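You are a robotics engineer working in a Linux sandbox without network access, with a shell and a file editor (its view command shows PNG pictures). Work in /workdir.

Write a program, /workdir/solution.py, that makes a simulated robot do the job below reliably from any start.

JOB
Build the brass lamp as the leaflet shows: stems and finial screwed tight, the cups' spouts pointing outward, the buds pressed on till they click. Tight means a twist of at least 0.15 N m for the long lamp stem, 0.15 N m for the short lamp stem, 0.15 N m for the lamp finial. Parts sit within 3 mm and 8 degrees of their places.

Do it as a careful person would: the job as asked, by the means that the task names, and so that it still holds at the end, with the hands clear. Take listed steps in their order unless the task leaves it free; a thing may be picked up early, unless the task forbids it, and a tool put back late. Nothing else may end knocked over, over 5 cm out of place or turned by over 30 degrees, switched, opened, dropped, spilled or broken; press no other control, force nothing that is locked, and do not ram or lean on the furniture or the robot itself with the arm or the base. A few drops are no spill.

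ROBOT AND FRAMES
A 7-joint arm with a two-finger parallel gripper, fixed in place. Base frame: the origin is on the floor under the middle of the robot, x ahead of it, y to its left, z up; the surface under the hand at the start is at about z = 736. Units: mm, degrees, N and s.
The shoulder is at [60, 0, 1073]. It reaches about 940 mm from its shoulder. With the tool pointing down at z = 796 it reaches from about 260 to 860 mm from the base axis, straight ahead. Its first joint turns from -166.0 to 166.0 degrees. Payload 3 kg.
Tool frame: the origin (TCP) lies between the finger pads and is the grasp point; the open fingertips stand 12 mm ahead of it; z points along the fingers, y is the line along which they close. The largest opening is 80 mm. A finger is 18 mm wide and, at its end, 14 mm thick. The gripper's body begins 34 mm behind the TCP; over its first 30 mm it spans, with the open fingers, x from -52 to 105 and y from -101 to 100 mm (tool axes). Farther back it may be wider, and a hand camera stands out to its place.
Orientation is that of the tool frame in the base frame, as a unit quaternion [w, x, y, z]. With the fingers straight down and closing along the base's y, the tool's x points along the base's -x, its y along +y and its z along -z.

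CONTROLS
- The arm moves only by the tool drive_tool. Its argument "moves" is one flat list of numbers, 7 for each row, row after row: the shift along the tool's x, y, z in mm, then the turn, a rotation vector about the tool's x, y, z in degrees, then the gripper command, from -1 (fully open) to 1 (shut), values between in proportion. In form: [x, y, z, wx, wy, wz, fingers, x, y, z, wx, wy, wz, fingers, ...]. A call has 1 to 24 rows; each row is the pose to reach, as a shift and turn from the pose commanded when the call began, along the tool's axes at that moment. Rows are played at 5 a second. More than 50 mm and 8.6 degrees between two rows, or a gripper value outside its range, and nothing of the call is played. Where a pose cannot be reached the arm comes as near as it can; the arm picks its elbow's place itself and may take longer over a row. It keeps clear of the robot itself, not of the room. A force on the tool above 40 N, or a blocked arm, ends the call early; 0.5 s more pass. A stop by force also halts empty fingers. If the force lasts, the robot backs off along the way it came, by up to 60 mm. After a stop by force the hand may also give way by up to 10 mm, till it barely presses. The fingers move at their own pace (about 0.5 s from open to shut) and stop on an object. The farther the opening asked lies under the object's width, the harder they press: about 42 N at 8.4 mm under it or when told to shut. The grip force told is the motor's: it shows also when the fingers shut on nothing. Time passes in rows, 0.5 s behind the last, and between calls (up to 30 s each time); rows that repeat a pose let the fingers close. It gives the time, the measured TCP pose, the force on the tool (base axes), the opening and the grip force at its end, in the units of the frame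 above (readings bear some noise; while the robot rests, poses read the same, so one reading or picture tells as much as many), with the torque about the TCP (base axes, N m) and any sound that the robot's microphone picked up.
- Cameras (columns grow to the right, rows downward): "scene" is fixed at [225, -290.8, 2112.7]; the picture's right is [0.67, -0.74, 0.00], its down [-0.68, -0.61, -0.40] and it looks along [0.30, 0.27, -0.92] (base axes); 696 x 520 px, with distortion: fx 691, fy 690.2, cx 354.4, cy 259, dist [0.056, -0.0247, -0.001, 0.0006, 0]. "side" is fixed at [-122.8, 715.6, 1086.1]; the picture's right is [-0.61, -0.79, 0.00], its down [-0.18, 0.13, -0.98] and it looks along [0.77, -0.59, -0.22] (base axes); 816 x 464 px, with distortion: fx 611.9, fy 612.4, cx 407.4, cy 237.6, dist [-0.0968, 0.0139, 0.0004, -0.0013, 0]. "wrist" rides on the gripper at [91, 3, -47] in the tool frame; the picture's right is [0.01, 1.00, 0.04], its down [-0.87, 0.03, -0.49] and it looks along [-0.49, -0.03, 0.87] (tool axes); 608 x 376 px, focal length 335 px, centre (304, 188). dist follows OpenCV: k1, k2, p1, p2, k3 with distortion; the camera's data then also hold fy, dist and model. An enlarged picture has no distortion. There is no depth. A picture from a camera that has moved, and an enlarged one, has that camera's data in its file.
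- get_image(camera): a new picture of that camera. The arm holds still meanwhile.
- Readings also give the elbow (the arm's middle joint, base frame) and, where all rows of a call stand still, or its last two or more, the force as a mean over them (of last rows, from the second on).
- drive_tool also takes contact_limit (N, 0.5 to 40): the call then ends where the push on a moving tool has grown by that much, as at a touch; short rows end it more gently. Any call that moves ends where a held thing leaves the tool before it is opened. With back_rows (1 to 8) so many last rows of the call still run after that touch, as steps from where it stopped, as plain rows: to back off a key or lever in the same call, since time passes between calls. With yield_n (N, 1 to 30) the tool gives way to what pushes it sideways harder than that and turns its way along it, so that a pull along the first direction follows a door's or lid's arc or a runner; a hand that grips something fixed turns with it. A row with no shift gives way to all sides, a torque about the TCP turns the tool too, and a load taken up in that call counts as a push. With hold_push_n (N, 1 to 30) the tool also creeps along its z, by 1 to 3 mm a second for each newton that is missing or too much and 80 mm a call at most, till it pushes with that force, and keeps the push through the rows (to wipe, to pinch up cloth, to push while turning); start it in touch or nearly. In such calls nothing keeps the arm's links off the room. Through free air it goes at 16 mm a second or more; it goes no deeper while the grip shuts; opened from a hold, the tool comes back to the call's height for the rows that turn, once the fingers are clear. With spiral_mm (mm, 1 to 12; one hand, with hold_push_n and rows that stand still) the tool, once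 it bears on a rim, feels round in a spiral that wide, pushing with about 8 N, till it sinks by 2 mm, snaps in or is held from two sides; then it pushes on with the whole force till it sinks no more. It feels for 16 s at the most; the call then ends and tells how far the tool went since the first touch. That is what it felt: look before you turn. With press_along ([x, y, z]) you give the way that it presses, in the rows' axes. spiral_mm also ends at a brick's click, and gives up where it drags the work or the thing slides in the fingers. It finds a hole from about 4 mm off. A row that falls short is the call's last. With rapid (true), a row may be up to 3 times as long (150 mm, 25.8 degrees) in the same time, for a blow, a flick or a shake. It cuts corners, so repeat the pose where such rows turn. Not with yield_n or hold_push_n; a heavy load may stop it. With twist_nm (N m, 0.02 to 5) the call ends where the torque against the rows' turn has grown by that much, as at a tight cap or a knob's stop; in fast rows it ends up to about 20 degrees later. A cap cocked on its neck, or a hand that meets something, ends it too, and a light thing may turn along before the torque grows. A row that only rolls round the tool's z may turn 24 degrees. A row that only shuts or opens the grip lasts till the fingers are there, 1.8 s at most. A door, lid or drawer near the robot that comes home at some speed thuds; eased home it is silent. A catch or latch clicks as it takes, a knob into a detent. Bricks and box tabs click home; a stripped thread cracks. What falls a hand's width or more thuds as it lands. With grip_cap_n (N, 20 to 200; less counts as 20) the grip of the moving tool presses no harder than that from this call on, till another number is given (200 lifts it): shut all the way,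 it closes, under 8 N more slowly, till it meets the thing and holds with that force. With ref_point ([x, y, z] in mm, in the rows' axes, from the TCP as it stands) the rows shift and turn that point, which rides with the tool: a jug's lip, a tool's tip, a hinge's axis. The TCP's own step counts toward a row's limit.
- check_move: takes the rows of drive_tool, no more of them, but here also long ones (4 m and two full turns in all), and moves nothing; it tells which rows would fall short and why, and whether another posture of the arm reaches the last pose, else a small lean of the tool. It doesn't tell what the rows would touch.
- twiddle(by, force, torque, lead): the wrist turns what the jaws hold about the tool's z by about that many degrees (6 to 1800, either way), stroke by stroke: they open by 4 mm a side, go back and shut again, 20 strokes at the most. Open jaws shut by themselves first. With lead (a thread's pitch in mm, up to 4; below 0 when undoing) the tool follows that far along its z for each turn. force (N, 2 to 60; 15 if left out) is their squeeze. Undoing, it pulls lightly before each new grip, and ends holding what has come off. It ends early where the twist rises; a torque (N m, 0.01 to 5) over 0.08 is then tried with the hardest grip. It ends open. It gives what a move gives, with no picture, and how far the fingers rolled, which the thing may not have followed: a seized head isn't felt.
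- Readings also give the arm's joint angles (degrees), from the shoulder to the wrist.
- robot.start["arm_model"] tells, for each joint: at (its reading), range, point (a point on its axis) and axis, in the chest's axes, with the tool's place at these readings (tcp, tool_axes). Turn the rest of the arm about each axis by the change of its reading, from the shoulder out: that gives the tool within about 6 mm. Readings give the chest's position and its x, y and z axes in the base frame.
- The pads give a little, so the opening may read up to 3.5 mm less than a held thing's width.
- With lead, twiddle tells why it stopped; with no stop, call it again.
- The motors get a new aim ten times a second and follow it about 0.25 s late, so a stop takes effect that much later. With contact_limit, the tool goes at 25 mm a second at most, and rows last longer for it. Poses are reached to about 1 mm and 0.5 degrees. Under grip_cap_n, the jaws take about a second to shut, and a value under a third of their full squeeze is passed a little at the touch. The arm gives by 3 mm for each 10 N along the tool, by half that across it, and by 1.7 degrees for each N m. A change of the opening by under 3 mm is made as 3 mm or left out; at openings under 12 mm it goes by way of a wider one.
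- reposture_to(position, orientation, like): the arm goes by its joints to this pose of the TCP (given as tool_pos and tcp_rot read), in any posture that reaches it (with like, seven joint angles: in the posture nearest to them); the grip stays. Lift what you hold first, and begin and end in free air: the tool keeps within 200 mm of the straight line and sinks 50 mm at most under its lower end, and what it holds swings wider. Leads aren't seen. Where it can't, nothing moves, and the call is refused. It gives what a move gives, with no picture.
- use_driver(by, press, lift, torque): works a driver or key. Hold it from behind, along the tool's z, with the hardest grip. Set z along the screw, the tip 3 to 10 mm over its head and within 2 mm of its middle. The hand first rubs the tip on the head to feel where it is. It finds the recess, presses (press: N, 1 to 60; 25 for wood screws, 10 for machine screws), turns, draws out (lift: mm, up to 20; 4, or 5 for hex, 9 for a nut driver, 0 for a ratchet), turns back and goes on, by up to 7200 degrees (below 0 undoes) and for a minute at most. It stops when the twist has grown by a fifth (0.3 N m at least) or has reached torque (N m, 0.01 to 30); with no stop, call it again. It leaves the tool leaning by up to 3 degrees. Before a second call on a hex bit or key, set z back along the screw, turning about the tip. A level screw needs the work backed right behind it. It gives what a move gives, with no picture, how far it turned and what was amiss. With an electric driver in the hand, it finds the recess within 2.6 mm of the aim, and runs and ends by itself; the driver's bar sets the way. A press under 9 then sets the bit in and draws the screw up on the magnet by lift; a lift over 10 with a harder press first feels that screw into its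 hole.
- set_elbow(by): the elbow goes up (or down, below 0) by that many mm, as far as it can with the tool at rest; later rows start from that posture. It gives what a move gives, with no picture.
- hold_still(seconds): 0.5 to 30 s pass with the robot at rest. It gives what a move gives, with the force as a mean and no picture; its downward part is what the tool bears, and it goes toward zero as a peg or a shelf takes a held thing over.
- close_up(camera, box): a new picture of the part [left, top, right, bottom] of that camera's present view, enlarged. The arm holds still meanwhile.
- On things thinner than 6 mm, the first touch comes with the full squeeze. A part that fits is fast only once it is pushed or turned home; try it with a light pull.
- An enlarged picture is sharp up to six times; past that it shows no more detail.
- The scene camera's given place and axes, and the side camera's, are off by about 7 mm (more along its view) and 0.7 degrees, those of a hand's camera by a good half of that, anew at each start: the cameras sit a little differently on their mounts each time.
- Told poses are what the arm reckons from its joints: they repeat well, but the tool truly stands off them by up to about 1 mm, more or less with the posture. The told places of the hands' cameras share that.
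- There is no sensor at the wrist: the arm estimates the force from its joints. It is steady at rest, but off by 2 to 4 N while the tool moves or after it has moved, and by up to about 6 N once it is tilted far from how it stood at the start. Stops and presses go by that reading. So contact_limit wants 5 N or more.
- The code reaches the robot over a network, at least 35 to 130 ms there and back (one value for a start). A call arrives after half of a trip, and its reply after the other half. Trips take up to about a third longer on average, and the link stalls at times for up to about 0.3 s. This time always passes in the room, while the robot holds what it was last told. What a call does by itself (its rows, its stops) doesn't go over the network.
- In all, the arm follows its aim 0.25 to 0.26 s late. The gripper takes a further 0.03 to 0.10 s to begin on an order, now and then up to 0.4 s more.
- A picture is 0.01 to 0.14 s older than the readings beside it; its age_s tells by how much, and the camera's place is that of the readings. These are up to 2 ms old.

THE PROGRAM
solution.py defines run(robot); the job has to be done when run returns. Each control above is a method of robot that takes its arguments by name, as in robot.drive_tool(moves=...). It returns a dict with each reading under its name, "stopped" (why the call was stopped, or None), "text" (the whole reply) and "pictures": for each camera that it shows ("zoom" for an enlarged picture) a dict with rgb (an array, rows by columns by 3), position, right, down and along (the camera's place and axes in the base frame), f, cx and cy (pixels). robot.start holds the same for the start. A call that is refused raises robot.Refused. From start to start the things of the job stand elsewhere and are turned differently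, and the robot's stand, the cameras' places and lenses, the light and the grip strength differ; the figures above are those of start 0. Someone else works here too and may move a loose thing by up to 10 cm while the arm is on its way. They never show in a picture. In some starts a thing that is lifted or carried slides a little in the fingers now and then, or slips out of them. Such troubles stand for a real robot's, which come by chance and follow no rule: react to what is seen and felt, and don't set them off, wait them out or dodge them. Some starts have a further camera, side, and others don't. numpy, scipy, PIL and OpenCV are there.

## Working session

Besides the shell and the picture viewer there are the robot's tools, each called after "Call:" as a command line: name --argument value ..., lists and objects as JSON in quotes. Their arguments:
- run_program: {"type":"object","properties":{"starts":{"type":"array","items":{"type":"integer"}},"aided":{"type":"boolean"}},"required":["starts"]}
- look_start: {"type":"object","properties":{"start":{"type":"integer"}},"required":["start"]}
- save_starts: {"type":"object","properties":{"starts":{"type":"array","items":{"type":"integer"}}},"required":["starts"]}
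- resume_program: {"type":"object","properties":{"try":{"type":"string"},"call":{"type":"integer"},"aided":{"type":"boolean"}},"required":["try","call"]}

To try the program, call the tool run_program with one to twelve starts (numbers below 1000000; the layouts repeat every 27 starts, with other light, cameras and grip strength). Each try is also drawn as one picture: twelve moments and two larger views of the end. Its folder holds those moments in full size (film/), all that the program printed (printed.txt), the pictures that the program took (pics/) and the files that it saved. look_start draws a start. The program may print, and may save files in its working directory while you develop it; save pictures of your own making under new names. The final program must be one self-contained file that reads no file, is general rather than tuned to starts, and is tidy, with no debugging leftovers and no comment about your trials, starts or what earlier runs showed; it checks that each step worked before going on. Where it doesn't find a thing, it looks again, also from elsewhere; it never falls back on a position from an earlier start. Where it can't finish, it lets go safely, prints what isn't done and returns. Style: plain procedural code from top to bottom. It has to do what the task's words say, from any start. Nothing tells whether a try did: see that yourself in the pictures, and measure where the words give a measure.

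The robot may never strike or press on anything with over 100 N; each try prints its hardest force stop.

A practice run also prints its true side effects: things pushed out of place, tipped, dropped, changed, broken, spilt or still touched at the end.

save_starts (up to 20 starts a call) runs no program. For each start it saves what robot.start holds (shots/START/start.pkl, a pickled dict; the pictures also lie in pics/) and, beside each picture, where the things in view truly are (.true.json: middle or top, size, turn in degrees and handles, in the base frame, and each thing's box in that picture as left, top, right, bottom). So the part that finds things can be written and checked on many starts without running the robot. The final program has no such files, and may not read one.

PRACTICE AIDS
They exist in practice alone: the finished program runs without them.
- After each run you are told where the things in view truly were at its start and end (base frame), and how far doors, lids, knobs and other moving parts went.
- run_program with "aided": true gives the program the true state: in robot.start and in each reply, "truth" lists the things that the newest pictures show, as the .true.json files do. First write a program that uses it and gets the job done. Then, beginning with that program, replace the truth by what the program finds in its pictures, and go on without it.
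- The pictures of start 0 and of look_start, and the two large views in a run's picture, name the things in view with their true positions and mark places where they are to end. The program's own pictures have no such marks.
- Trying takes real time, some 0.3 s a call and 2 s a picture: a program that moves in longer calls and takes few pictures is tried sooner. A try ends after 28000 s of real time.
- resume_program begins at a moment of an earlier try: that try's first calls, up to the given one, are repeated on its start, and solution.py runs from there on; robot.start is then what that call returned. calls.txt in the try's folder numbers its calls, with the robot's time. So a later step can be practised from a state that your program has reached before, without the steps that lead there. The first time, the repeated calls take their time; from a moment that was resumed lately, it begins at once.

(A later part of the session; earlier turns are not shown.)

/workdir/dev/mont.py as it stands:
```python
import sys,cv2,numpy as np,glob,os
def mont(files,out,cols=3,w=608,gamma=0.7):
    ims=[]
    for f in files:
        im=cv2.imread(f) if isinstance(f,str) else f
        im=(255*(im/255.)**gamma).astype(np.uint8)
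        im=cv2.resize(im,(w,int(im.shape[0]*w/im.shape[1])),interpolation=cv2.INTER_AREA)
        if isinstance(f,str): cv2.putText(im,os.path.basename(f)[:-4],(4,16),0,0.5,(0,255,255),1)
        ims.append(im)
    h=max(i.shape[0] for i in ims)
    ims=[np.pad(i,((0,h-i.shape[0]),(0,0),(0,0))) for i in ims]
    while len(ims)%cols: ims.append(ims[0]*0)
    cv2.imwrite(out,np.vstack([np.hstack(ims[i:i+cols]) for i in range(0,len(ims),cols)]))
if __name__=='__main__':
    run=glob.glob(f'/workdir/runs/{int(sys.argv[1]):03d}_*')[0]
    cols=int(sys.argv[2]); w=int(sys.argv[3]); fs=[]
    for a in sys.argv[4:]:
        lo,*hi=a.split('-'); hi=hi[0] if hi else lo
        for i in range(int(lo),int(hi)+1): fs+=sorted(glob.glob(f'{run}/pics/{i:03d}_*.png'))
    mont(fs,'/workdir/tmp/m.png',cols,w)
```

```bash
cd /workdir && cat src/f_build.py; cat dev/build.py; cat dev/lg.sh; ls dev; cat dev/off.py
```

```text
# ---------------------------------------------------------------- handling parts

def look_round(p, R, centre):
    """Takes stock round a place from two poses behind a tool pose, and ends at the nearer one."""
    draw_map()
    views = []
    for aside in ((0, 60, 0), (0, -60, 0), (50, 0, -30), (0, 0, -50)):
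        far = way_out(p, R) + R @ aside
        if arm_fits(far, R)[1][0] and hand_fits(far, R, skin(finger_blocks(80), 10), 6):
            travel(far, R)
            views.append(look())
            line(way_out(p, R), R)
            break
    else:
        travel(way_out(p, R), R)
    views.append(look())
    line(p - 60 * R[:, 2], R, step=25)
    views.append(look())
    if any(apart(place, centre) < 60 for place in take_stock(views, centre, 75)):
        raise RuntimeError("something has come to lie in the hand's way")


def pick_up(part, grasp):
    """Measures a part from close by, takes it and lifts it. Gives the grasp that it ended up with."""
    for _ in range(3):
        S["jaws"] = max(grasp["jaws"], 60)
        look_round(grasp["p"], grasp["R"], middle_of(part))
        former, grasp = grasp, any(other is part for other in S["parts"]) and plan_grasp(part, like=grasp)
        #D log("PICK", part["kind"], part["p"], f"tilt {tilt_of(part['R']):.0f} score {part['score']:.2f}", grasp and {k: v for k, v in grasp.items() if k != "R"}, grasp and 180 - tilt_of(grasp["R"]))
        if not grasp:
            raise RuntimeError(f"the {part['kind']} isn't lying as it was")
        if angle_between(former["R"], grasp["R"]) < 15:
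            break
    else:
        raise RuntimeError(f"the views of the {part['kind']} disagree")
    p, R = grasp["p"], grasp["R"]
    S["jaws"] = grasp["jaws"]
    S["failed"].append((p, R))
    line(p - 50 * R[:, 2], R, rest=1)
    if feel_to(p, R) and np.linalg.norm(S["p"] - p) > 2:
        raise RuntimeError(f"the fingers met something on their way to the {part['kind']}")
    held = moved(part, -S["R"].T @ S["p"], S["R"].T)
    set_jaws(0)
    if S["opening"] < 8:
        raise RuntimeError(f"the fingers missed the {part['kind']}")
    held["p"][1] -= middle_of(held)[1]
    S["held"] = dict(held, taken=(p, R))
    forget(part)
    play([(p + rise * UP, R) for rise in (3, 8)] + rows_between((p + 15 * UP, R), (way_out(p, R), R), 25))
    S["failed"].pop()
    return grasp


def check_hold():
    """Measures how the part sits in the fingers, and tells whether that is still as it was taken."""
    before = in_hand()
    view = dict(look(points_of(before), 10), held=[])
    hide([view], everything_but(None))
    axes = np.kron(np.eye(2), S["R"])
    hold = axes @ np.diag([0.1, 1e-4, 1e-4, 30, 0.3, 0.05]) @ axes.T
    p, R = fit(SHAPES[before["kind"]], before["p"], before["R"], [view], hold, (8, 6, 4, 3, 2, 1.5, 1))
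    now = dict(before, p=p, R=R)
    score = agreement(now, [view])
    #D log("HOLD", before["kind"], S["R"].T @ (middle_of(now) - middle_of(before)), S["R"].T @ (p - before["p"]), S["R"].T @ Rotation.from_matrix(R @ before["R"].T).as_rotvec(degrees=True), f"{agreement(before, [view]):.2f} -> {score:.2f}")
    if score < 0.5:
        return False
    S["held"] = moved(now, -S["R"].T @ S["p"], S["R"].T)
    return np.linalg.norm(p - before["p"]) < 3.5 and tilt_of(before["R"].T @ R) < 4


def set_down():
    """Sets the held part down on a free spot and sees how it rests."""
    option = plan_set_down()
    draw_map()
    travel(option["p"] + 70 * UP, option["R"])
    if not check_hold():
        option = plan_set_down()
        draw_map()
        travel(option["p"] + 70 * UP, option["R"])
    p, R, part = option["p"], option["R"], as_left(option)
    #D log("SET DOWN", part["kind"], {k: v for k, v in option.items() if k != "R"}, "lean", 180 - tilt_of(R), "tilt", tilt_of(R @ S["held"]["R"]))
    S["failed"].append((p, R))
    view = look()
    hide([view], everything_but(None))
    if any(apart(patch["place"], option["spot"]) < 35 + patch["size"] / 2 for patch in patches(view)):
        raise RuntimeError("something has come to lie on a free spot")
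    line(p + 30 * UP, R, step=20)
    if not (feel_to(p + 12 * UP, R) or feel_to(p - 12 * UP, R, step=2)) or S["p"][2] > p[2] + 15:
        raise RuntimeError(f"the {part['kind']} didn't come down on the table")
    #D log("   touch", S["p"] - p)
    S["failed"].pop()
    let_go(option["jaws"])
    S["parts"].append(part)
    line(S["aim"][0] + 15 * UP, step=8)
    line(way_out(p, R), R, step=25)
    look_round(p, R, middle_of(part))


def let_go(opening):
    S["held"] = None
    set_jaws(opening)


# ---------------------------------------------------------------- building

def check_lamp(views, spins=(0,)):
    """Measures where the lamp stands and how it is turned."""
    hide(views, S["parts"])
    lamp = best_spin(S["lamp"], views, spins)
    p, R = fit(SHAPES["lamp"], np.append(lamp["p"][:2], S["table"]), lamp["R"], views, RESTING, (8, 6, 4, 3, 2, 1.5, 1.5))
    lamp = dict(lamp, p=p, R=R if len(S["built"]) > STEPS.index("branch") else S["lamp"]["R"])
    #D log("LAMP", p, p - S["lamp"]["p"], f"turn {wrap(heading(lamp['R'][:, 0]) - heading(S['lamp']['R'][:, 0])):.1f} score {agreement(lamp, views):.2f}")
    if agreement(lamp, views) < 0.5:
        raise RuntimeError("the lamp doesn't stand as it did")
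    S["lamp"] = lamp


def look_from_above():
    draw_map()
    top = S["lamp"]["p"] + min(points_of(S["lamp"])[:, 2].max() - S["table"], 140) * UP
    views = go_and_look(top, 0, 230) + go_and_look(top, 12, 240, 50) + go_and_look(top, 12, 240, -50)
    if not views:
        raise RuntimeError("the lamp is out of reach")
    return views


def over_seat(place):
    return in_hand()["p"][2] - on_lamp(place)["p"][2]


def slip_on(place):
    """Lowers the held part over its stud or pin, feeling for the hole if it lands on the rim."""
    kind = place["kind"]
    seat, tip = SEATS[kind]
    limit = 7.5 if kind in THREADED else 5 if kind == "bud" else 3
    p, R = mount_pose(place, S["held"])
    if not feel_to(p + (tip - seat + 3) * UP, R, step=4):
        feel_to(p - 5 * UP, R, step=2)
    #D log("SLIP ON", kind, f"{over_seat(place):.1f}", S["R"].T @ (S["p"] - p))
    for width in (3, 5):
        if limit < over_seat(place) < tip - seat + 4:
            play([S["aim"]], rest=4, hold_push_n=9, spiral_mm=width, press_along=(-S["R"][2]).tolist())
            #D log("SPIRAL", kind, f"{over_seat(place):.1f}", S["R"].T @ (S["p"] - p))
    if over_seat(place) > limit:
        raise RuntimeError(f"the {kind} didn't go on")


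def clicked():
    return "snap" in S["heard"] or "click" in S["heard"]


def press_home(place):
    """Presses a bud, harder each time, till it clicks: first in the grip, then with a fingertip on its point."""
    for force in (13, 18):
        if not clicked():
            play([S["aim"]], rest=6, hold_push_n=force)
    #D log("PRESSED", f"{over_seat(place):.1f}", S["heard"])
    let_go(27)
    if not clicked():
        point = on_lamp(place)["p"] + 33 * UP + 6 * S["R"][:, 1]
        line(S["aim"][0] + 30 * UP)
        set_jaws(0)
        line(point + 12 * UP)
        feel_to(point - 2 * UP, step=2)
        for force in (20, 25, 30):
            if not clicked():
                play([S["aim"]], rest=6, hold_push_n=force)
    return clicked()


def screw_tight(place):
    """Turns a threaded part down until the wrist feels it tight."""
    S["held"], start, rolled = None, S["p"][2], 0
    while rolled < 2800:
        reply = note(S["robot"].twiddle(by=1800, lead=1.25, torque=0.25))
        S["jaws"] = S["opening"]
        rolled += max(reply["fingers rolled"], 200)
        #D log("SCREW", rolled, S["p"][2] - start, reply["stopped"])
        if "torque" in (reply["stopped"] or "") and rolled > 1100:
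            return True
    return False


def mount():
    """Puts the held part on the lamp and makes it fast. Keeps hold of it if it has shifted in the fingers."""
    places = mountings(S["held"])
    if not places:
        return
    place, kind = places[0], S["held"]["kind"]
    seat, tip = SEATS[kind]
    p, R = mount_pose(place, S["held"])
    draw_map()
    travel(p + (tip - seat + 75) * UP, R)
    if not check_hold():
        return
    views = [look()]
    check_lamp(views)
    p, R = mount_pose(place, S["held"])
    line(p + (tip - seat + 50) * UP, R, step=25)
    if feel_to(p + (tip - seat + 12) * UP, R):
        raise RuntimeError(f"the {kind} met something over the lamp")
    check_lamp(views + [look()])
    S["heard"] = ""
    slip_on(place)
    if kind in THREADED:
        fast = screw_tight(place)
    elif kind == "bud":
        fast = press_home(place)
    else:
        fast = True
        let_go(S["opening"] + 14)
    S["built"].append(dict(place, fast=fast))
    SHAPES["lamp"] = SHAPES["lamp"] + pieces_of(place)
    line(S["aim"][0] + 70 * UP, step=20)
    true_up()


def twists():
    """Measures the lamp from above. Gives its cups and its bowl, each with the angle by which it is turned amiss."""
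    views = look_from_above()
    check_lamp(views, range(-36, 36, 4))
    found = []
    for place in S["built"]:
        if place["kind"] in ("cup", "bowl"):
            others = [on_lamp(other) for other in S["built"] if other is not place]
            hide(views, S["parts"] + others + [dict(S["lamp"], kind="foot")])
            part = best_spin(on_lamp(place), views, range(0, PERIODS[place["kind"]], 6))
            p, R = fit(SHAPES[part["kind"]], part["p"], part["R"], views, RESTING, (3, 2, 1.5, 1.5))
            found.append((place, wrap(heading(R[:, 0]) - heading(on_lamp(place)["R"][:, 0]), PERIODS[place["kind"]])))
            #D log("   TWIST", place["kind"], p - on_lamp(place)["p"], f"{found[-1][1]:.1f} score {agreement(dict(part, p=p, R=R), views):.2f}")
    return found


def true_up():
    twists()


def get_clear():
    """Backs the hand out after a mishap."""
    if not S["held"] or S["opening"] < 8:
        let_go(min(S["opening"] + 6, 80))
    feel_to(S["p"] - 60 * S["R"][:, 2] + 10 * UP)


def begin(robot):
    S.update(robot=robot, heard="", held=None, jaws=80, table=740.0, lamp=None, parts=[], built=[], failed=[],
             stale=True, calibrated=False)
    S.update({name: blank() for name in ("floor", "blue", "pegs", "leaflets", "walls", "off mats")})
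    SHAPES["lamp"] = SHAPES["foot"]
    note(robot.start)
    #D if dev_begin(robot): return
    learn_arm(robot.start)
    learn_camera(robot.start["pictures"]["wrist"])
    S["bearings"] = mat_bearings(robot.start["pictures"]["scene"])


def advance():
    """Takes one part, and either mounts it or sets it down so that it can be mounted."""
    if S["held"]:
        set_down()
    if S["stale"]:
        survey()
    #D checkpoint()
    if len(S["built"]) <= STEPS.index("branch"):
        S["lamp"]["R"] = turn("z", bearing(S["lamp"]["p"]) + 9)
    part, grasp = choose_part()
    grasp = pick_up(part, grasp)
    if part["kind"] == STEPS[len(S["built"])] and not grasp["regrasps"]:
        mount()
    if S["held"]:
        set_down()


def run(robot):
    begin(robot)
    mishaps = 0
    for _ in range(90):
        if len(S["built"]) == len(STEPS) or mishaps > 5:
            break
        done = len(S["built"])
        try:
            advance()
        except (RuntimeError, robot.Refused) as mishap:
            print("Starting over on this step:", mishap)
            #D log("MISHAP", mishap, traceback.format_exc(limit=-3))
            mishaps += 1
            S["stale"] = True
            get_clear()
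        if len(S["built"]) > done:
            mishaps = 0
    print("Not done:", STEPS[len(S["built"]):])
    #D dev_end()
"""build.py [extra.py ...] [--state runs/X/state_N.pkl]"""
import sys,glob,re
a=sys.argv[1:]; state=None
if '--state' in a: i=a.index('--state'); state=a[i+1]; a=a[:i]+a[i+2:]
t=''.join(open(f).read() for f in sorted(glob.glob('/workdir/src/*.py')))
if a:
    if state: t+=f"\nSTATE={open(state,'rb').read()!r}\nCALL0={re.findall(r'state_(\d+)',state)[0]}\n"
    t+=open('/workdir/dev/devlib.py').read()+''.join(open('/workdir/dev/'+f).read() for f in a)
    t=re.sub(r'^(\s*)#D ',r'\1',t,flags=re.M)
else:
    t=re.sub(r'^\s*#D .*\n','',t,flags=re.M)
compile(t,'solution.py','exec'); open('/workdir/solution.py','w').write(t)
#!/bin/bash
# lg.sh RUN [pattern]: log lines without calls, prefixed with the last call number
awk '/^  #/{n=$1; next} {print n, $0}' /workdir/runs/$1/log.txt | grep -E "${2:-.}" | sed "s/np.float64//g; s/array//g; s/\([0-9]\.[0-9][0-9]\)[0-9]*\(e-0[0-9]\)\?/\1\2/g; s/[()']//g; s/  */ /g" | cut -c1-${3:-190}
base.py
build.py
devlib.py
e1.py
e2.py
e3.py
fixes.pkl
kin.py
lg.sh
mont.py
none.py
off.py
shapefit.py
t1.py
t2.py
t3.py
t4.py
t5.py
t6.py
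t7.py
t8.py
v.py
vis0.py
x0.py
x1.py
x2.py
x3.py
x4.py
x5.py
"""offline helpers: from off import *"""
import glob,json,pickle,sys,time
import re
log=lambda *a:None
for f in sorted(glob.glob('/workdir/src/*.py')): exec(compile(re.sub(r'(?m)^( *)#D ',r'\1',open(f).read()),f,'exec'))
from mont import mont
np.set_printoptions(precision=2,suppress=True,linewidth=200)
import zlib
def load_state(f):
    S.update(pickle.loads(zlib.decompress(open(f,'rb').read())))
    SHAPES["lamp"] = SHAPES["foot"] + [x for p in S["built"] for x in pieces_of(p)]
    S["off mats"] = distance_to(stamped([np.vstack([cell_places(S["floor"]), points_of(S["lamp"])])]))
import os,functools
@functools.cache
def pic_index(run):
    calls=[int(l.split()[0]) for l in open(f'/workdir/runs/{run}/calls.txt') if 'get_image' in l or 'close_up' in l]
    files=sorted((f for f in glob.glob(f'/workdir/runs/{run}/pics/*.png') if not os.path.basename(f).startswith('000')),key=lambda f:int(os.path.basename(f).split('_')[0]))
    op={}; o=80; own=[]
    for l in open(f'/workdir/runs/{run}/log.txt'):
        if l.startswith('  #'):
            m=re.search(r' op=([\d.]+)',l); o=float(m[1]) if m else o; op[int(l.split()[0][1:])]=o
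    calls=[c for c in calls if c in op]
    return {c:(f,op[c]) for c,f in zip(calls,files)}
def load_view(run,n):
    f,opening=pic_index(run)[n]; j=json.load(open(f[:-3]+'json'))
    j['rgb']=cv2.imread(f)[...,::-1]
    A=Rotation.from_matrix(np.column_stack([j['right'],j['down'],j['along']])).as_matrix()
    S['R']=A@S['mount'][1].T; S['p']=np.array(j['position'])-S['R']@S['mount'][0]; S['opening']=opening
    return dict(make_view(j),n=n)
def load_views(run,a,b): return [load_view(run,n) for n in pic_index(run) if a<=n<=b]
def states(run): return sorted(int(re.findall(r'state_(\d+)',f)[0]) for f in glob.glob(f'/workdir/runs/{run}/state_*.pkl'))
def state_before(run,n):
    k=max([s for s in states(run) if s<=n] or states(run)[:1]); load_state(f'/workdir/runs/{run}/state_{k}.pkl'); return k
def draw(v,items,k=2,crop=None,level=True):
    im=cv2.resize(v['rgb'][...,::-1].copy(),None,fx=k,fy=k,interpolation=cv2.INTER_CUBIC)
    if level:
        m=(cv2.resize(v['level'],None,fx=k,fy=k)>0).astype(np.uint8); cv2.drawContours(im,cv2.findContours(m,1,1)[0],-1,(255,255,0),1)
    for pieces,p,R in items:
        for u in outline(v,SHAPES[pieces] if isinstance(pieces,str) else pieces,p,R)[1]:
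            cv2.circle(im,tuple(np.round((u+0.5)*k-0.5).astype(int)),1,(0,0,255),-1)
    return im if crop is None else im[crop[1]*k:crop[3]*k,crop[0]*k:crop[2]*k]
NAMES = {"lamp foot": "foot", "round drip dish": "dish", "five-armed lamp branch": "branch", "five-lipped oil bowl": "bowl", "spouted oil cup": "cup", "long lamp stem": "long stem", "short lamp stem": "short stem", "lamp finial": "finial", "lamp bud": "bud"}
def revive(v):
    S['p'],S['R']=v['tool']; A=v['told'][1]
    return make_view(dict(rgb=v['rgb'],position=v['told'][0],right=A[:,0],down=A[:,1],along=A[:,2],f=v['f'],cx=v['centre'][0]+.5,cy=v['centre'][1]+.5))
def load_survey(n):
    w,c,near,T,st=pickle.load(open(f'/workdir/runs/013_start{n}/survey.pkl','rb')); S.clear(); S.update(st)
    return [revive(v) for v in w],[revive(v) for v in c],[revive(v) for v in near],(T['things'] if isinstance(T,dict) else T)
```

```bash
cd /workdir && cat dev/devlib.py dev/none.py dev/v.py; ls runs; ls runs/014_start7 | head -50
```

```text
# ======== development only
import pickle, time, traceback
_LOG = open("log.txt", "w", buffering=1)
np.set_printoptions(precision=2, suppress=True, linewidth=200)
def log(*a):
    print(*a, file=_LOG)
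class _Spy:
    def __init__(s, robot): s._r = robot; s.start = robot.start; s.Refused = robot.Refused; s.n = globals().get("CALL0", 0); s.truth = robot.start.get("truth")
    def __getattr__(s, name):
        def call(**kw):
            a = {k: v for k, v in kw.items() if k != "moves"}
            if "moves" in kw: a["n"] = len(kw["moves"]) // 7; a["to"] = [round(v, 1) for v in kw["moves"][-7:]]
            try: r = getattr(s._r, name)(**kw)
            except s._r.Refused as e:
                log("   REFUSED", name, a, e); raise
            s.n += 1
            if r.get("stopped"): r = dict(r, stopped=r["stopped"].replace("the force on the tool changed by as much as was asked; the commanded pose now lies on the row's line, as far along as","TOUCH"))
            if "box" in a: a["box"] = [int(v) for v in a["box"]]
            if "truth" in r: s.truth = r["truth"]
            skip = ("text", "pictures", "chest position", "chest axes", "elbow", "truth", "tcp_rot", "joints allow a turn about the tool's z of", "taken")
            short = {"tool_pos": "p", "ft_force": "F", "mean force": "mF", "wrist_torque": "T", "opening": "op", "grasp_force": "gf", "joint angles": "q", "clock": "t"}
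            log(f"  #{s.n} {name}", " ".join(f"{k}={v}" for k, v in a.items()).replace(", ", ","), "->", " ".join(f"{short.get(k, k)}={[int(x) for x in v] if k == 'joint angles' else v}" for k, v in r.items() if k not in skip and v is not None and "of its own" not in k and not k.startswith("stopped in")).replace(", ", ","))
            return r
        return call
NAMES = {"lamp foot": "foot", "round drip dish": "dish", "five-armed lamp branch": "branch", "five-lipped oil bowl": "bowl", "spouted oil cup": "cup", "long lamp stem": "long stem", "short lamp stem": "short stem", "lamp finial": "finial", "lamp bud": "bud"}
def truth(kind, cam=None):
    if cam: S["robot"].get_image(camera=cam)
    t = S["robot"].truth
    t = t["things"] if isinstance(t, dict) else t
    return [(x["centre"], x["yaw"], x["tilt"], x["foot_top_z"], {k: v for k, v in x.items() if k not in ("name", "centre", "size", "yaw", "tilt", "foot_top_z", "box")}) for x in t if NAMES.get(x["name"]) == kind]
def side(P, size=120):
    c = S["sidecam"]; d = np.asarray(P, float) - c["position"]; z = d @ c["along"]
    u = np.array([d @ c["right"], d @ c["down"]]) / z * c["f"] + [c["cx"], c["cy"]]; h = size / 2 / z * c["f"]
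    S["robot"].close_up(camera="side", box=np.clip([u[0] - h, u[1] - h, u[0] + h, u[1] + h], 0, [816, 464, 816, 464]).tolist())
import zlib
def dev_begin(robot):
    S["robot"] = _Spy(robot)
    if "STATE" in globals():
        S.update(pickle.loads(zlib.decompress(STATE))); note(robot.start)
        SHAPES["lamp"] = SHAPES["foot"] + [x for p in S["built"] for x in pieces_of(p)]
        S["off mats"] = distance_to(stamped([np.vstack([cell_places(S["floor"]), points_of(S["lamp"])])]))
        return True
    S["sidecam"] = {k: v for k, v in robot.start["pictures"].get("side", {}).items() if k != "rgb"}
def checkpoint():
    n = S["robot"].n
    open(f"state_{n}.pkl", "wb").write(zlib.compress(pickle.dumps({k: v for k, v in S.items() if k not in ("robot", "map", "off mats")}))); log("CHECKPOINT", n, "built", len(S["built"]), f"cpu {time.process_time():.0f}")
def dev_end():
    if S["sidecam"] and S["lamp"]: side(S["lamp"]["p"] + 130 * UP, 300)

"""v.py RUN COLS W calls...: pictures with the brass edges"""
from off import *
run=sys.argv[1]; ims=[]
for a in sys.argv[4:]:
    lo,*hi=map(int,a.split('-')); state_before(run,lo); S['held']=None
    for v in load_views(run,lo,hi[0] if hi else lo):
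        im=draw(v,[],1); cv2.drawContours(im,cv2.findContours(v['fingers'],1,1)[0],-1,(255,0,255),1); cv2.putText(im,str(v['n']),(4,18),0,0.7,(0,255,255),2); ims.append(im)
mont(ims,'../tmp/m.png',int(sys.argv[2]),int(sys.argv[3]))
003_start0
004_start0
005_start0
006_start5
007_start15
007_start21
007_start26
008_start0
009_start0
010_start0
011_start0
012_start0
013_start18
013_start2
013_start21
013_start24
013_start4
013_start7
014_start0
014_start4
014_start7
calls.txt
film
film.png
log.txt
pics
printed.txt
solution.py
state_100.pkl
state_1006.pkl
state_1034.pkl
state_1104.pkl
state_1130.pkl
state_1159.pkl
state_1227.pkl
state_126.pkl
state_190.pkl
state_215.pkl
state_277.pkl
state_305.pkl
state_330.pkl
state_355.pkl
state_383.pkl
state_409.pkl
state_436.pkl
state_462.pkl
state_488.pkl
state_514.pkl
state_540.pkl
state_571.pkl
state_600.pkl
state_628.pkl
state_742.pkl
state_768.pkl
state_794.pkl
state_820.pkl
state_846.pkl
state_920.pkl
state_949.pkl
state_978.pkl
```

```bash
cd /workdir && dev/lg.sh 014_start7 "PICK|HOLD|SET DOWN|touch|MISHAP|PRESS|SLIP" 200 | awk '{split($1,a,"#"); if (a[2]>560) print}' | head -70
```

```text
#562 touch [ 0.33 -0.41 3.57]
#577 PICK cup [ 522.04 -206.93 739.77] tilt 0 score 0.93 {p: [ 522.04, -206.93, 754.77], width: 39.9, regrasps: 0, cost: -29.99, jaws: 51.9} 3.91e-06
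#585 HOLD cup [ 0.11 0.26 -0.18] [ 0.03 0.31 -0.18] [-0.38 -0.63 -2.98] 0.91 -> 0.98
#591 SLIP ON cup 0.4 [ 0.75 0.1 -0.37]
#606 PICK bud [723.15 -86.79 746.7 ] tilt 10 score 0.92 {p: [721.68, -84.24, 763.95], width: 14.8, regrasps: 1, cost: 101.60, jaws: 26.8} 9.67
#612 HOLD bud [-1.36 -0.23 0.28] [ 0.07 -0.18 0.18] [0.01 7.78 4.61] 0.71 -> 0.92
#613 SET DOWN bud {p: [ 518.97, -206.85, 756.79], width: 15.9, spot: [ 520.91, -206.37, 739.52], regrasps: 0, cost: 5.26, jaws: 27.9} lean 7.80 tilt 0.11
#617 touch [ 0.13 -0.05 -1.69]
#634 PICK bud [ 519.39 -206.86 739.26] tilt 0 score 0.95 {p: [ 519.39, -206.86, 756.76], width: 14.8, regrasps: 0, cost: -39.98, jaws: 26.8} 5.19e-06
#638 MISHAP the bud left the fingers Traceback most recent call last:
#662 MISHAP the lamps foot isnt to be seen Traceback most recent call last:
#684 MISHAP the lamps foot isnt to be seen Traceback most recent call last:
#748 PICK bud [ 741.57 -233.83 746.97] tilt 10 score 0.94 {p: [ 738.68, -235.07, 764.18], width: 14.8, regrasps: 1, cost: 101.49, jaws: 26.8} 10.35
#754 HOLD bud [-1.45 -0.19 0.15] [ 0.07 -0.21 0.03] [-0.08 8.29 -2.92] 0.60 -> 0.89
#755 SET DOWN bud {p: [ 623.77, -186.02, 764.82], width: 15.9, spot: [ 625.56, -184.83, 747.52], regrasps: 0, cost: 1.67, jaws: 27.9} lean 8.46 tilt 0.28
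#759 touch [-0.17 -0.58 -0.92]
#774 PICK bud [ 625.8 -185.37 746.97] tilt 10 score 0.94 {p: [ 622.94, -186.66, 764.18], width: 14.8, regrasps: 1, cost: 101.86, jaws: 26.8} 10.31
#780 HOLD bud [-1.2 -0.13 -0.06] [ 0.06 -0.17 -0.14] [ 0.01 6.85 -3.44] 0.61 -> 0.89
#781 SET DOWN bud {p: [ 623.96, -185.98, 764.71], width: 15.9, spot: [ 625.56, -184.83, 747.52], regrasps: 0, cost: 1.33, jaws: 27.9} lean 6.78 tilt 0.10
#785 touch [ 0.34 -0.32 -0.61]
#800 PICK bud [ 625.95 -185.04 747.53] tilt 10 score 0.94 {p: [ 623. , -186.16, 764.75], width: 14.8, regrasps: 1, cost: 101.81, jaws: 26.8} 10.37
#806 HOLD bud [-0.85 -0.25 0.2 ] [ 0.07 -0.23 0.16] [0.11 5.02 5.28] 0.81 -> 0.92
#807 SET DOWN bud {p: [ 624.66, -185.29, 764.84], width: 15.9, spot: [ 625.56, -184.83, 747.52], regrasps: 0, cost: 0.95, jaws: 27.9} lean 4.98 tilt 0.10
#811 touch [ 1.04 -0.81 -0.54]
#826 PICK bud [ 627.31 -185.25 747.12] tilt 10 score 0.94 {p: [ 624.39, -186.38, 764.34], width: 14.8, regrasps: 1, cost: 101.79, jaws: 26.8} 10.29
#832 HOLD bud [-1.21 -0.38 0.52] [ 0.07 -0.39 0.45] [ 0. 6.98 -1.21] 0.76 -> 0.88
#833 SET DOWN bud {p: [ 623.75, -185.84, 764.83], width: 15.9, spot: [ 625.56, -184.83, 747.52], regrasps: 0, cost: 1.34, jaws: 27.9} lean 6.79 tilt 0.07
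#837 touch [-0.45 -0.36 -0.73]
#852 PICK bud [ 625.31 -184.69 746.41] tilt 10 score 0.94 {p: [ 622.55, -185.81, 763.65], width: 14.8, regrasps: 1, cost: 101.71, jaws: 26.8} 9.80
#856 MISHAP the bud left the fingers Traceback most recent call last:
#926 PICK bud [ 617.2 -186.03 747.09] tilt 0 score 0.94 {p: [ 617.2 , -186.03, 764.59], width: 14.8, regrasps: 0, cost: 0.72, jaws: 26.8} 4.75e-06
#932 HOLD bud [ 0.02 -0.1 -0.27] [-0. -0.1 -0.27] [ 0.01 -0.11 -0.04] 0.42 -> 0.47
#934 HOLD bud [-0.52 -0.13 0.09] [ 0.03 -0.13 0.08] [ 0. 3. -0.22] 0.95 -> 1.00
#934 SET DOWN bud {p: [396.42, 243.51, 757.15], width: 15.9, spot: [396.15, 243.37, 739.52], regrasps: 0, cost: 2.99, jaws: 27.9} lean 0.11 tilt 3.00
#938 touch [ 0.08 0.39 -0.75]
#957 PICK bud [395.81 243.02 739.14] tilt 0 score 0.95 {p: [395.81, 243.02, 756.64], width: 14.8, regrasps: 0, cost: -39.97, jaws: 26.8} 4.51e-06
#963 HOLD bud [-0.3 -0. -0.41] [ 0.01 -0.02 -0.41] [0.1 1.73 0.84] 0.46 -> 0.53
#969 SLIP ON bud 1.9 [-0.11 0.09 -1.87]
#970 PRESSED -0.2 snap
#984 PICK bud [ 501.43 -200.1 746.53] tilt 90 score 0.96 {p: [ 514.48, -201.48, 755.95], width: 14.8, regrasps: 1, cost: 96.61, jaws: 26.8} 43.00
#992 HOLD bud [-1.11 0.31 -0.07] [-0.05 0.84 -1.43] [-0.03 9.42 3.68] 0.80 -> 0.81
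#993 SET DOWN bud {p: [ 522.16, -206.62, 757.45], width: 15.9, spot: [ 520.99, -206.19, 739.52], regrasps: 1, cost: 308.13, jaws: 27.9} lean 43.00 tilt 99.37
#997 touch [ 0.04 0.32 -1.15]
#1012 PICK bud [ 509.41 -205.37 746.81] tilt 90 score 0.98 {p: [ 522.46, -206.72, 756.22], width: 14.8, regrasps: 1, cost: 96.61, jaws: 26.8} 42.99
#1020 HOLD bud [ 1.05 -0.25 -0.87] [-0.05 -0.33 0.15] [-0.01 -8.17 -0.63] 0.53 -> 0.77
#1021 SET DOWN bud {p: [ 519.85, -210.8 , 756.53], width: 15.9, spot: [ 520.99, -206.19, 739.52], regrasps: 0, cost: 48.91, jaws: 27.9} lean 28.81 tilt 10.00
#1025 touch [ 0.25 0.2 -0.23]
#1040 PICK bud [ 521.22 -206.04 738.94] tilt 0 score 0.94 {p: [ 521.22, -206.04, 756.44], width: 14.8, regrasps: 0, cost: -39.98, jaws: 26.8} 2.25e-06
#1044 MISHAP the bud left the fingers Traceback most recent call last:
#1110 PICK bud [ 414.88 -113.57 746.52] tilt 90 score 0.98 {p: [ 424.82, -124.03, 755.74], width: 14.8, regrasps: 1, cost: 92.36, jaws: 26.8} 48.00
#1116 HOLD bud [ 0.54 0.01 -0.03] [-0.04 0.16 0.46] [ 0.01 -4.08 1.26] 0.93 -> 0.94
#1117 SET DOWN bud {p: [ 522.18, -212.2 , 756.24], width: 15.9, spot: [ 520.95, -206.27, 739.52], regrasps: 0, cost: 33.72, jaws: 27.9} lean 30.41 tilt 7.55
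#1121 touch [ 0.22 -0. -0.64]
#1136 PICK bud [ 521.29 -204.63 739.1 ] tilt 0 score 0.94 {p: [ 521.29, -204.63, 756.6 ], width: 14.8, regrasps: 0, cost: -39.98, jaws: 26.8} 3.19e-06
#1144 HOLD bud [ 0.12 -0.21 -0.88] [-0. -0.21 -0.88] [-0.02 -0.66 0.29] 0.39 -> 0.43
#1146 HOLD bud [-0.6 0.17 0.38] [0.07 0.16 0.36] [ 0.01 3.61 -1.02] 0.97 -> 1.00
#1146 SET DOWN bud {p: [ 520.8 , -206.22, 757.12], width: 15.9, spot: [ 520.95, -206.27, 739.52], regrasps: 0, cost: 0.34, jaws: 27.9} lean 0.15 tilt 3.61
#1150 touch [ 1. -0.68 -0.52]
#1165 PICK bud [ 521.97 -207.37 739.2 ] tilt 0 score 0.95 {p: [ 521.97, -207.37, 756.7 ], width: 14.8, regrasps: 0, cost: -39.99, jaws: 26.8} 4.97e-06
#1169 MISHAP the bud left the fingers Traceback most recent call last:
#1233 PICK bud [ 431.34 -283.61 746.6 ] tilt 90 score 0.95 {p: [ 437.58, -292.66, 757.55], width: 14.8, regrasps: 1, cost: 114.23, jaws: 26.8} 32.00
#1237 MISHAP the hand finds no free way Traceback most recent call last:
#1238 MISHAP the hand finds no free way Traceback most recent call last:
#1239 MISHAP the hand finds no free way Traceback most recent call last:
#1240 MISHAP the hand finds no free way Traceback most recent call last:
```

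```bash
cd /workdir && for n in 635 636 637 638 639 640 641 854 855 856 857 1041 1042 1043 1044 1045 1167 1168 1169 958 959 960 961; do grep -E "^  #$n " runs/014_start7/log.txt | cut -c1-420; done; cat runs/014_start7/printed.txt | tail -20
```

```text
  #635 drive_tool n=2 to=[0.4,-0.1,9.8,-0.0,0.0,0.1,0.3] -> t=1021.5 p=[520.0,-206.7,806.6] F=[-1.8,-0.7,-2.0] T=[0.13,-0.12,0.04] op=26.9 gf=0.1 q=[-43,22,17,135,-16,23,-36]
  #636 drive_tool contact_limit=7 n=10 to=[0.3,0.0,49.9,-0.0,0.0,0.1,0.3] -> t=1024.1 p=[520.0,-206.6,756.3] F=[-0.4,1.2,-0.2] T=[-0.07,0.01,0.01] op=26.9 gf=0.0 q=[-39,30,12,133,-20,18,-33]
  #637 drive_tool n=2 to=[0.0,0.0,0.0,0.0,0.0,0.0,1.0] -> t=1025.2 p=[519.9,-207.1,756.5] F=[0.8,0.3,-0.2] mF=[0.5,0.46,-0.12] T=[-0.02,0.14,0.03] op=13.9 gf=21.7 q=[-39,30,12,133,-20,18,-33]
  #638 drive_tool n=7 to=[0.1,-0.0,-125.2,-0.0,0.0,0.1,1.0] -> stopped=stopped in row 6: the held thing left the tool; the commanded pose is now the measured one t=1026.8 p=[519.0,-207.4,839.9] F=[1.1,0.3,0.4] T=[-0.15,0.15,-0.06] op=0.0 gf=17.5 q=[-45,17,19,136,-12,27,-39]
  #639 drive_tool n=2 to=[0.0,0.0,0.0,0.0,0.0,0.0,0.8] -> t=1027.9 p=[519.0,-207.4,839.5] F=[0.4,0.4,0.0] mF=[0.39,0.36,-0.02] T=[-0.14,0.08,-0.03] op=6.1 gf=0.1 q=[-45,17,19,136,-12,27,-39]
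  #640 drive_tool contact_limit=7 n=14 to=[0.0,-0.1,-69.6,0.0,0.0,0.0,0.8] -> t=1031.3 p=[518.3,-207.1,909.7] F=[0.9,-0.5,0.9] T=[0.06,0.09,-0.02] op=6.1 gf=0.1 q=[-47,7,22,136,-4,36,-45]
  #641 drive_tool n=9 to=[13.5,80.5,-110.3,5.7,-14.5,42.1,-1.0] -> t=1034.1 p=[472.9,-139.7,1020.2] F=[-1.5,-0.6,1.4] T=[0.23,-0.1,0.09] op=80.0 gf=0.1 q=[-39,-23,21,154,16,32,-12]
  #854 drive_tool contact_limit=7 n=10 to=[0.1,-0.0,49.8,-0.1,-0.0,0.0,0.3] -> t=1271.5 p=[622.7,-185.9,763.6] F=[-0.7,-0.3,0.0] T=[0.22,0.03,-0.08] op=26.9 gf=0.2 q=[-35,37,14,120,-7,15,-52]
  #855 drive_tool n=2 to=[0.0,0.0,0.0,0.0,0.0,0.0,1.0] -> t=1272.7 p=[622.7,-185.9,763.7] F=[-0.6,-0.4,0.0] mF=[-0.69,-0.35,0.02] T=[0.2,0.04,-0.07] op=13.9 gf=22.5 q=[-35,37,14,120,-7,15,-52]
  #856 drive_tool n=7 to=[-2.4,-0.6,-124.8,-0.0,-0.0,-0.0,1.0] -> stopped=stopped in row 7: the held thing left the tool; the commanded pose is now the measured one t=1274.3 p=[608.3,-190.9,868.7] F=[-1.4,0.3,1.1] T=[0.13,0.0,-0.05] op=0.0 gf=17.2 q=[-41,22,20,126,-2,25,-56]
  #857 drive_tool n=2 to=[0.0,0.0,0.0,0.0,0.0,0.0,0.8] -> t=1275.3 p=[608.4,-190.4,868.6] F=[0.6,-0.6,0.3] mF=[0.61,-0.32,0.19] T=[0.2,0.15,-0.02] op=6.1 gf=0.0 q=[-41,22,20,126,-2,25,-56]
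  #1041 drive_tool n=2 to=[-0.8,-0.0,10.1,0.0,0.1,-0.1,0.3] -> t=1503.2 p=[520.8,-206.7,806.7] F=[0.8,-1.7,-0.4] T=[0.21,0.05,0.02] op=26.9 gf=0.0 q=[-24,21,0,135,0,22,-108]
  #1042 drive_tool contact_limit=7 n=11 to=[-0.2,-0.1,50.1,-0.0,0.0,0.1,0.3] -> t=1505.9 p=[521.2,-206.1,756.8] F=[0.3,-1.3,0.1] T=[0.16,0.06,0.04] op=26.9 gf=0.2 q=[-23,29,0,133,0,16,-107]
  #1043 drive_tool n=2 to=[0.0,0.0,0.0,0.0,0.0,0.0,1.0] -> t=1507.1 p=[521.2,-206.0,756.8] F=[0.7,-1.2,0.5] mF=[0.72,-1.25,0.35] T=[0.15,0.09,0.05] op=13.9 gf=21.7 q=[-23,29,0,133,0,16,-107]
  #1044 drive_tool n=7 to=[0.3,0.0,-124.9,0.0,-0.1,-0.1,1.0] -> stopped=stopped in row 6: the held thing left the tool; the commanded pose is now the measured one t=1508.6 p=[521.1,-206.1,845.5] F=[-1.2,-0.4,0.0] T=[0.09,-0.09,0.02] op=0.0 gf=17.6 q=[-24,15,0,136,0,27,-107]
  #1045 drive_tool n=2 to=[0.0,0.0,0.0,0.0,0.0,0.0,0.8] -> t=1509.6 p=[520.9,-206.0,845.8] F=[1.0,0.1,-0.4] mF=[0.91,0.0,-0.4] T=[-0.07,0.12,0.03] op=6.1 gf=0.1 q=[-24,15,0,136,0,27,-107]
  #1167 drive_tool contact_limit=7 n=10 to=[-0.1,0.0,49.8,-0.0,0.0,0.0,0.3] -> t=1661.7 p=[522.1,-207.3,756.1] F=[-0.4,-0.3,1.3] T=[0.09,-0.01,-0.04] op=26.9 gf=0.1 q=[-17,29,-5,133,8,17,-6]
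  #1168 drive_tool n=2 to=[0.0,0.0,0.0,0.0,0.0,0.0,1.0] -> t=1662.8 p=[522.1,-207.5,756.2] F=[0.5,0.4,-0.8] mF=[0.35,0.35,-0.32] T=[0.03,0.06,-0.02] op=13.9 gf=21.6 q=[-18,29,-4,133,9,17,-7]
  #1169 drive_tool n=7 to=[0.0,-0.1,-125.2,-0.0,0.0,0.0,1.0] -> stopped=stopped in row 4: the held thing left the tool; the commanded pose is now the measured one t=1664.1 p=[521.6,-207.0,812.3] F=[0.9,1.3,-0.2] T=[-0.1,0.11,0.01] op=0.0 gf=17.3 q=[-16,21,-7,135,7,23,-5]
  #958 drive_tool n=2 to=[-0.2,-0.4,10.0,-0.0,-0.0,0.1,0.3] -> t=1392.1 p=[395.8,242.7,806.8] F=[0.5,-1.7,-0.6] T=[0.23,0.07,-0.11] op=26.9 gf=0.1 q=[10,13,21,152,-18,16,24]
  #959 drive_tool contact_limit=7 n=11 to=[-0.1,0.1,50.1,0.0,-0.1,0.1,0.3] -> t=1394.8 p=[395.8,242.6,756.8] F=[-1.0,-1.4,-0.6] T=[0.26,-0.07,-0.04] op=26.9 gf=0.1 q=[19,23,10,149,-28,9,33]
  #960 drive_tool n=2 to=[0.0,0.0,0.0,0.0,0.0,0.0,1.0] -> t=1396.0 p=[395.8,242.5,756.9] F=[-1.0,-1.5,-0.5] mF=[-1.02,-1.4,-0.56] T=[0.26,-0.08,-0.03] op=13.9 gf=21.8 q=[19,23,10,149,-28,9,33]
  #961 drive_tool n=7 to=[-0.1,-0.1,-124.9,-0.1,0.0,0.0,1.0] -> t=1398.0 p=[395.5,243.1,881.5] F=[0.4,-1.2,-1.5] T=[0.26,0.05,0.07] op=13.9 gf=21.9 q=[6,-1,29,153,1,27,11]
Starting over on this step: the views of the foot disagree
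Starting over on this step: the bud isn't lying as it was
Starting over on this step: the hand can't get at the long stem
Starting over on this step: the bud left the fingers
Starting over on this step: the lamp's foot isn't to be seen
Starting over on this step: the lamp's foot isn't to be seen
Starting over on this step: the bud left the fingers
Starting over on this step: the bud left the fingers
Starting over on this step: the bud left the fingers
Starting over on this step: the hand finds no free way
Starting over on this step: the hand finds no free way
Starting over on this step: the hand finds no free way
Starting over on this step: the hand finds no free way
Not done: ['bud', 'bud', 'bud', 'bud', 'bowl', 'finial']
```

```bash
cd /workdir && for r in 014_start7 014_start0 014_start4; do echo $r; grep -E "^  #[0-9]+ drive_tool n=2 to=\[0.0,0.0,0.0,0.0,0.0,0.0,1.0\]" runs/$r/log.txt | sed -E 's/^  (#[0-9]+).* op=([0-9.]+) gf=([0-9.]+).*/\1:\2:\3/' | head -32 | tr '\n' ' '; echo; done; grep -E "left the tool" runs/014_start*/log.txt | cut -c1-170
```

```text
014_start7
#109:21.4:21.5 #199:21.4:22.1 #286:26.0:21.7 #314:28.8:21.8 #339:29.6:21.8 #364:25.0:22.4 #392:23.3:22.4 #418:23.5:21.8 #445:37.2:22.1 #471:37.2:22.7 #497:37.2:22.0 #523:38.6:22.2 #555:38.9:22.0 #580:37.2:21.8 #609:13.9:21.8 #637:13.9:21.7 #751:13.9:22.2 #777:13.9:21.9 #803:13.9:21.9 #829:13.9:21.9 #855:13.9:22.5 #929:13.9:21.8 #960:13.9:21.8 #987:13.9:22.0 #1015:13.9:22.3 #1043:13.9:21.7 #1113:13.9:22.4 #1139:13.9:21.7 #1168:13.9:21.6 #1236:13.4:22.2 
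014_start0
#187:21.3:41.7 #213:21.1:42.0 #239:37.0:42.5 #476:22.7:42.1 #577:29.4:42.2 #602:24.8:41.7 #632:23.2:42.1 #660:23.2:42.0 #690:37.0:41.3 #721:37.0:42.2 #751:37.0:42.6 #778:37.0:41.8 #805:38.3:42.6 #833:38.3:42.1 #865:37.0:41.9 #895:37.0:42.1 #924:37.0:42.0 #951:37.0:41.1 #978:37.0:41.7 #1005:37.0:42.3 #1032:37.0:42.1 #1059:37.0:41.8 #1086:37.0:42.0 #1113:37.0:42.4 #1140:37.0:41.8 #1167:37.0:41.9 #1194:37.0:42.1 #1221:37.0:42.3 #1248:37.0:41.9 #1275:37.0:41.9 #1302:37.0:41.7 #1329:37.0:42.8 
014_start4
#66:21.5:23.0 #91:21.2:23.4 #116:20.8:23.3 #141:20.8:23.5 #168:20.8:22.5 #199:20.8:23.2 #230:20.8:22.6 #297:21.5:23.0 #321:26.2:23.2 #346:13.8:22.7 #372:13.8:22.7 
runs/014_start4/log.txt:  #232 drive_tool n=4 to=[-0.0,0.1,54.2,0.0,0.1,3.9,1.0] -> stopped=stopped in row 4: the held thing left the tool; the commanded pose is now the 
runs/014_start7/log.txt:  #638 drive_tool n=7 to=[0.1,-0.0,-125.2,-0.0,0.0,0.1,1.0] -> stopped=stopped in row 6: the held thing left the tool; the commanded pose is now t
runs/014_start7/log.txt:  #856 drive_tool n=7 to=[-2.4,-0.6,-124.8,-0.0,-0.0,-0.0,1.0] -> stopped=stopped in row 7: the held thing left the tool; the commanded pose is no
runs/014_start7/log.txt:  #1044 drive_tool n=7 to=[0.3,0.0,-124.9,0.0,-0.1,-0.1,1.0] -> stopped=stopped in row 6: the held thing left the tool; the commanded pose is now 
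runs/014_start7/log.txt:  #1169 drive_tool n=7 to=[0.0,-0.1,-125.2,-0.0,0.0,0.0,1.0] -> stopped=stopped in row 4: the held thing left the tool; the commanded pose is now 
```

```bash
cd /workdir && dev/lg.sh 014_start7 "HOLD|touch|MISHAP|SLIP|SPIRAL|SCREW" 130 | awk '{split($1,a,"#"); if (a[2]<=600) print}'; echo; dev/lg.sh 014_start4 "PICK|HOLD|touch|MISHAP|SLIP|SPIRAL|SCREW|LAMP" 130
```

```text
#32 MISHAP the views of the foot disagree Traceback most recent call last:
#112 HOLD dish [-0.56 -0.34 -0.69] [-0.41 -0.38 -0.69] [ 0.33 1.15 -0.1 ] 0.62 -> 0.89
#118 SLIP ON dish 0.5 [-0.35 0.18 -0.51]
#132 MISHAP the bud isnt lying as it was Traceback most recent call last:
#202 HOLD bud [ 0.36 -1.43 -0.92] [ 0.05 -1.26 -0.68] [ 0.03 -2.55 1.93] 0.65 -> 0.99
#206 touch [ 0.38 0.06 -0.83]
#215 MISHAP the hand cant get at the long stem Traceback most recent call last:
#292 HOLD finial [-0.44 0.32 0.65] [-0.04 0.21 0.28] [ 0.01 1.12 -0.33] 0.81 -> 0.82
#296 touch [ 0.64 -0.12 -1.05]
#317 HOLD long stem [ 0.35 0.08 -0.29] [-0.19 -0.39 1.53] [-0.02 -2.39 -0.62] 0.79 -> 0.96
#321 touch [0.05 0.04 0.09]
#342 HOLD long stem [ 0.14 -0.04 -0.3 ] [-0.01 -0.2 -0.14] [-0.04 -0.27 -0.32] 0.83 -> 0.85
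#346 touch [ 0.08 0.03 -0.55]
#368 HOLD long stem [-0.15 -0.04 1.8 ] [ 0.02 -0.37 1.8 ] [ 0.41 0.22 -0.24] 0.63 -> 0.93
#374 SLIP ON long stem 4.2 [-0.25 -0.08 -4.19]
#375 SCREW 1000.0 -4.60 None
#376 SCREW 1440.0 -6.90 the twist at the wrist rose to the torque asked for
#395 HOLD branch [ 0.08 -0.02 0.11] [-0.01 -0.04 0.11] [ 0.08 -0.34 -6.82] 0.06 -> 0.93
#401 SLIP ON branch 0.2 [-0.58 -0.29 -0.25]
#421 HOLD short stem [-0.99 0.06 0.07] [-0.14 0.21 0.06] [-0.21 1.36 2.11] 0.92 -> 0.97
#427 SLIP ON short stem 5.2 [ 0.08 0.42 -5.23]
#428 SCREW 1170.0 -5.30 None
#429 SCREW 1456.0 -6.5 the twist at the wrist rose to the torque asked for
#448 HOLD cup [ 0.08 -0.55 0.84] [ 0.02 -0.55 0.84] [ 0. -0.47 -1.19] 0.55 -> 0.99
#454 SLIP ON cup -0.6 [-0.26 0. 0.64]
#474 HOLD cup [ 0.03 -0.01 0.16] [-0. -0.02 0.16] [ 0.04 -0.23 0.38] 0.98 -> 1.00
#480 SLIP ON cup -0.5 [ 0.05 -0.06 0.5 ]
#500 HOLD cup [0.1 0.26 0.87] [-0. 0.23 0.87] [ 0.23 -0.82 1.59] 0.61 -> 1.00
#506 SLIP ON cup -0.4 [ 0.57 -0.06 0.45]
#526 HOLD cup [ 0.1 -0.16 0.62] [ 0.01 -0.16 0.62] [ 0.04 -0.66 0.32] 0.76 -> 0.99
#532 SLIP ON cup 0.1 [ 0.26 0.69 -0.06]
#558 HOLD cup [0.01 0.64 1.69] [-0.05 0.68 1.67] [-0.33 -0.53 -0.09] 0.44 -> 0.85
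#562 touch [ 0.33 -0.41 3.57]
#585 HOLD cup [ 0.11 0.26 -0.18] [ 0.03 0.31 -0.18] [-0.38 -0.63 -2.98] 0.91 -> 0.98
#591 SLIP ON cup 0.4 [ 0.75 0.1 -0.37]

#63 PICK dish [710.89 449.44 745.65] tilt 0 score 0.96 {p: [710.89, 449.44, 764.65], width: 22, regrasps: 0, cost: -39.99, jaws: 3
#69 HOLD dish [-0.33 -0.34 0.06] [-0.23 -0.36 0.06] [0.19 0.81 2.18] 0.79 -> 0.96
#73 touch [-0.09 1.07 -0.8 ]
#88 PICK dish [311.38 331.06 736.84] tilt 0 score 0.97 {p: [311.38, 331.06, 755.84], width: 22, regrasps: 0, cost: -39.97, jaws: 3
#94 HOLD dish [-0.22 -0.25 -0.19] [-0.17 -0.26 -0.19] [0.04 0.42 0.15] 0.87 -> 0.99
#98 touch [ 0.01 0.41 -1.21]
#113 PICK dish [311.03 330.38 737. ] tilt 0 score 0.97 {p: [311.03, 330.38, 756. ], width: 22, regrasps: 0, cost: -39.97, jaws: 34
#119 HOLD dish [-0.26 -0.08 -0.07] [-0.18 -0.09 -0.07] [0.08 0.55 1.29] 0.88 -> 0.99
#123 touch [ 0.08 -0.01 -0.84]
#138 PICK dish [311.31 330.06 737.07] tilt 0 score 0.96 {p: [311.31, 330.06, 756.07], width: 22, regrasps: 0, cost: -39.98, jaws: 
#144 HOLD dish [-0.06 -0.25 -0.38] [-0.04 -0.25 -0.38] [-0.02 0.14 0.3 ] 0.92 -> 1.00
#148 touch [ 0.1 0.19 -1.07]
#165 PICK dish [311.2 330.06 737.05] tilt 0 score 0.96 {p: [311.2 , 330.06, 756.05], width: 22, regrasps: 0, cost: -39.99, jaws: 3
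#173 HOLD dish [-0.16 -0.16 0.31] [-0.13 -0.18 0.31] [ 0.13 0.23 -0.17] 0.97 -> 1.00
#177 touch [ 0.42 -0.06 -1. ]
#196 PICK dish [310.92 329.65 736.94] tilt 0 score 0.96 {p: [310.92, 329.65, 755.94], width: 22, regrasps: 0, cost: -39.99, jaws: 
#204 HOLD dish [-0.12 -0.21 -0.14] [-0.09 -0.2 -0.14] [-0.12 0.21 -0.09] 0.95 -> 1.00
#208 touch [-0.24 0.37 -1.28]
#227 PICK dish [310.77 330.03 736.95] tilt 0 score 0.97 {p: [310.77, 330.03, 755.95], width: 22, regrasps: 0, cost: -39.98, jaws: 
#232 MISHAP the dish left the fingers Traceback most recent call last:
#264 LAMP [469.94 502.52 738.46] [ 0.06 -0.27 0.71] turn 0.0 score 0.96
#294 PICK dish [311.95 329.45 736.89] tilt 0 score 0.98 {p: [311.95, 329.45, 755.89], width: 22, regrasps: 0, cost: -39.98, jaws: 
#300 HOLD dish [-0.33 0.08 -0.51] [-0.22 0.06 -0.51] [0.16 0.88 0.62] 0.70 -> 0.97
#301 LAMP [469.98 502.47 737.98] [ 0.04 -0.06 -0.48] turn 0.0 score 0.99
#304 LAMP [470.11 502.47 738. ] [0.14 0. 0.02] turn 0.0 score 0.99
#306 SLIP ON dish -0.6 [-0.43 -0.52 0.6 ]
#312 LAMP [469.97 502.34 738.43] [-0.15 -0.13 0.43] turn 0.0 score 0.97
#318 PICK finial [522.96 587.17 750.54] tilt 90 score 0.96 {p: [525.35, 613.48, 753.39], width: 26.6, regrasps: 2, cost: 171.17, j
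#324 HOLD finial [ 0.09 0.1 -0.4 ] [0.06 0.02 0.81] [-0. -2.52 -0.17] 0.95 -> 0.99
#328 touch [-0.3 0.36 -1.3 ]
#343 PICK bud [465.06 384.22 745.05] tilt 90 score 0.96 {p: [471. , 372.52, 754.47], width: 14.8, regrasps: 1, cost: 102.68, jaws:
#349 HOLD bud [-1.27 -0.51 0.13] [-0.05 -1.16 -1.49] [ 0.17 11.11 -4.31] 0.77 -> 0.77
#354 touch [ 0.13 -0.08 -1.51]
#369 PICK bud [633.63 425.02 745.62] tilt 0 score 0.89 {p: [633.63, 425.02, 763.12], width: 14.8, regrasps: 0, cost: -39.97, jaws:
#375 HOLD bud [-0.33 -0.36 -0.07] [ 0.02 -0.33 -0.08] [-0.08 1.94 1.9 ] 0.90 -> 1.00
#379 touch [ 0.24 -0.05 -0.5 ]
#388 MISHAP the hand cant get at the long stem Traceback most recent call last:
#414 LAMP [470.09 502.37 738.36] [ 0.01 -0.6 1.48] turn 0.0 score 0.97
#436 MISHAP the hand cant get at the long stem Traceback most recent call last:
#462 LAMP [469.97 502.63 738.39] [-0.42 -0.46 1.51] turn 0.0 score 0.97
#484 MISHAP the hand cant get at the long stem Traceback most recent call last:
#510 LAMP [470.02 502.37 738.41] [-0.15 -0.58 1.38] turn 0.0 score 0.97
#534 MISHAP the hand cant get at the long stem Traceback most recent call last:
#560 LAMP [469.97 502.4 738.45] [ 0.01 -0.41 1.25] turn 0.0 score 0.97
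#584 MISHAP the hand cant get at the long stem Traceback most recent call last:
#610 LAMP [470. 502.33 738.32] [-0.09 -0.78 1.46] turn 0.0 score 0.97
#632 MISHAP the hand cant get at the long stem Traceback most recent call last:
```

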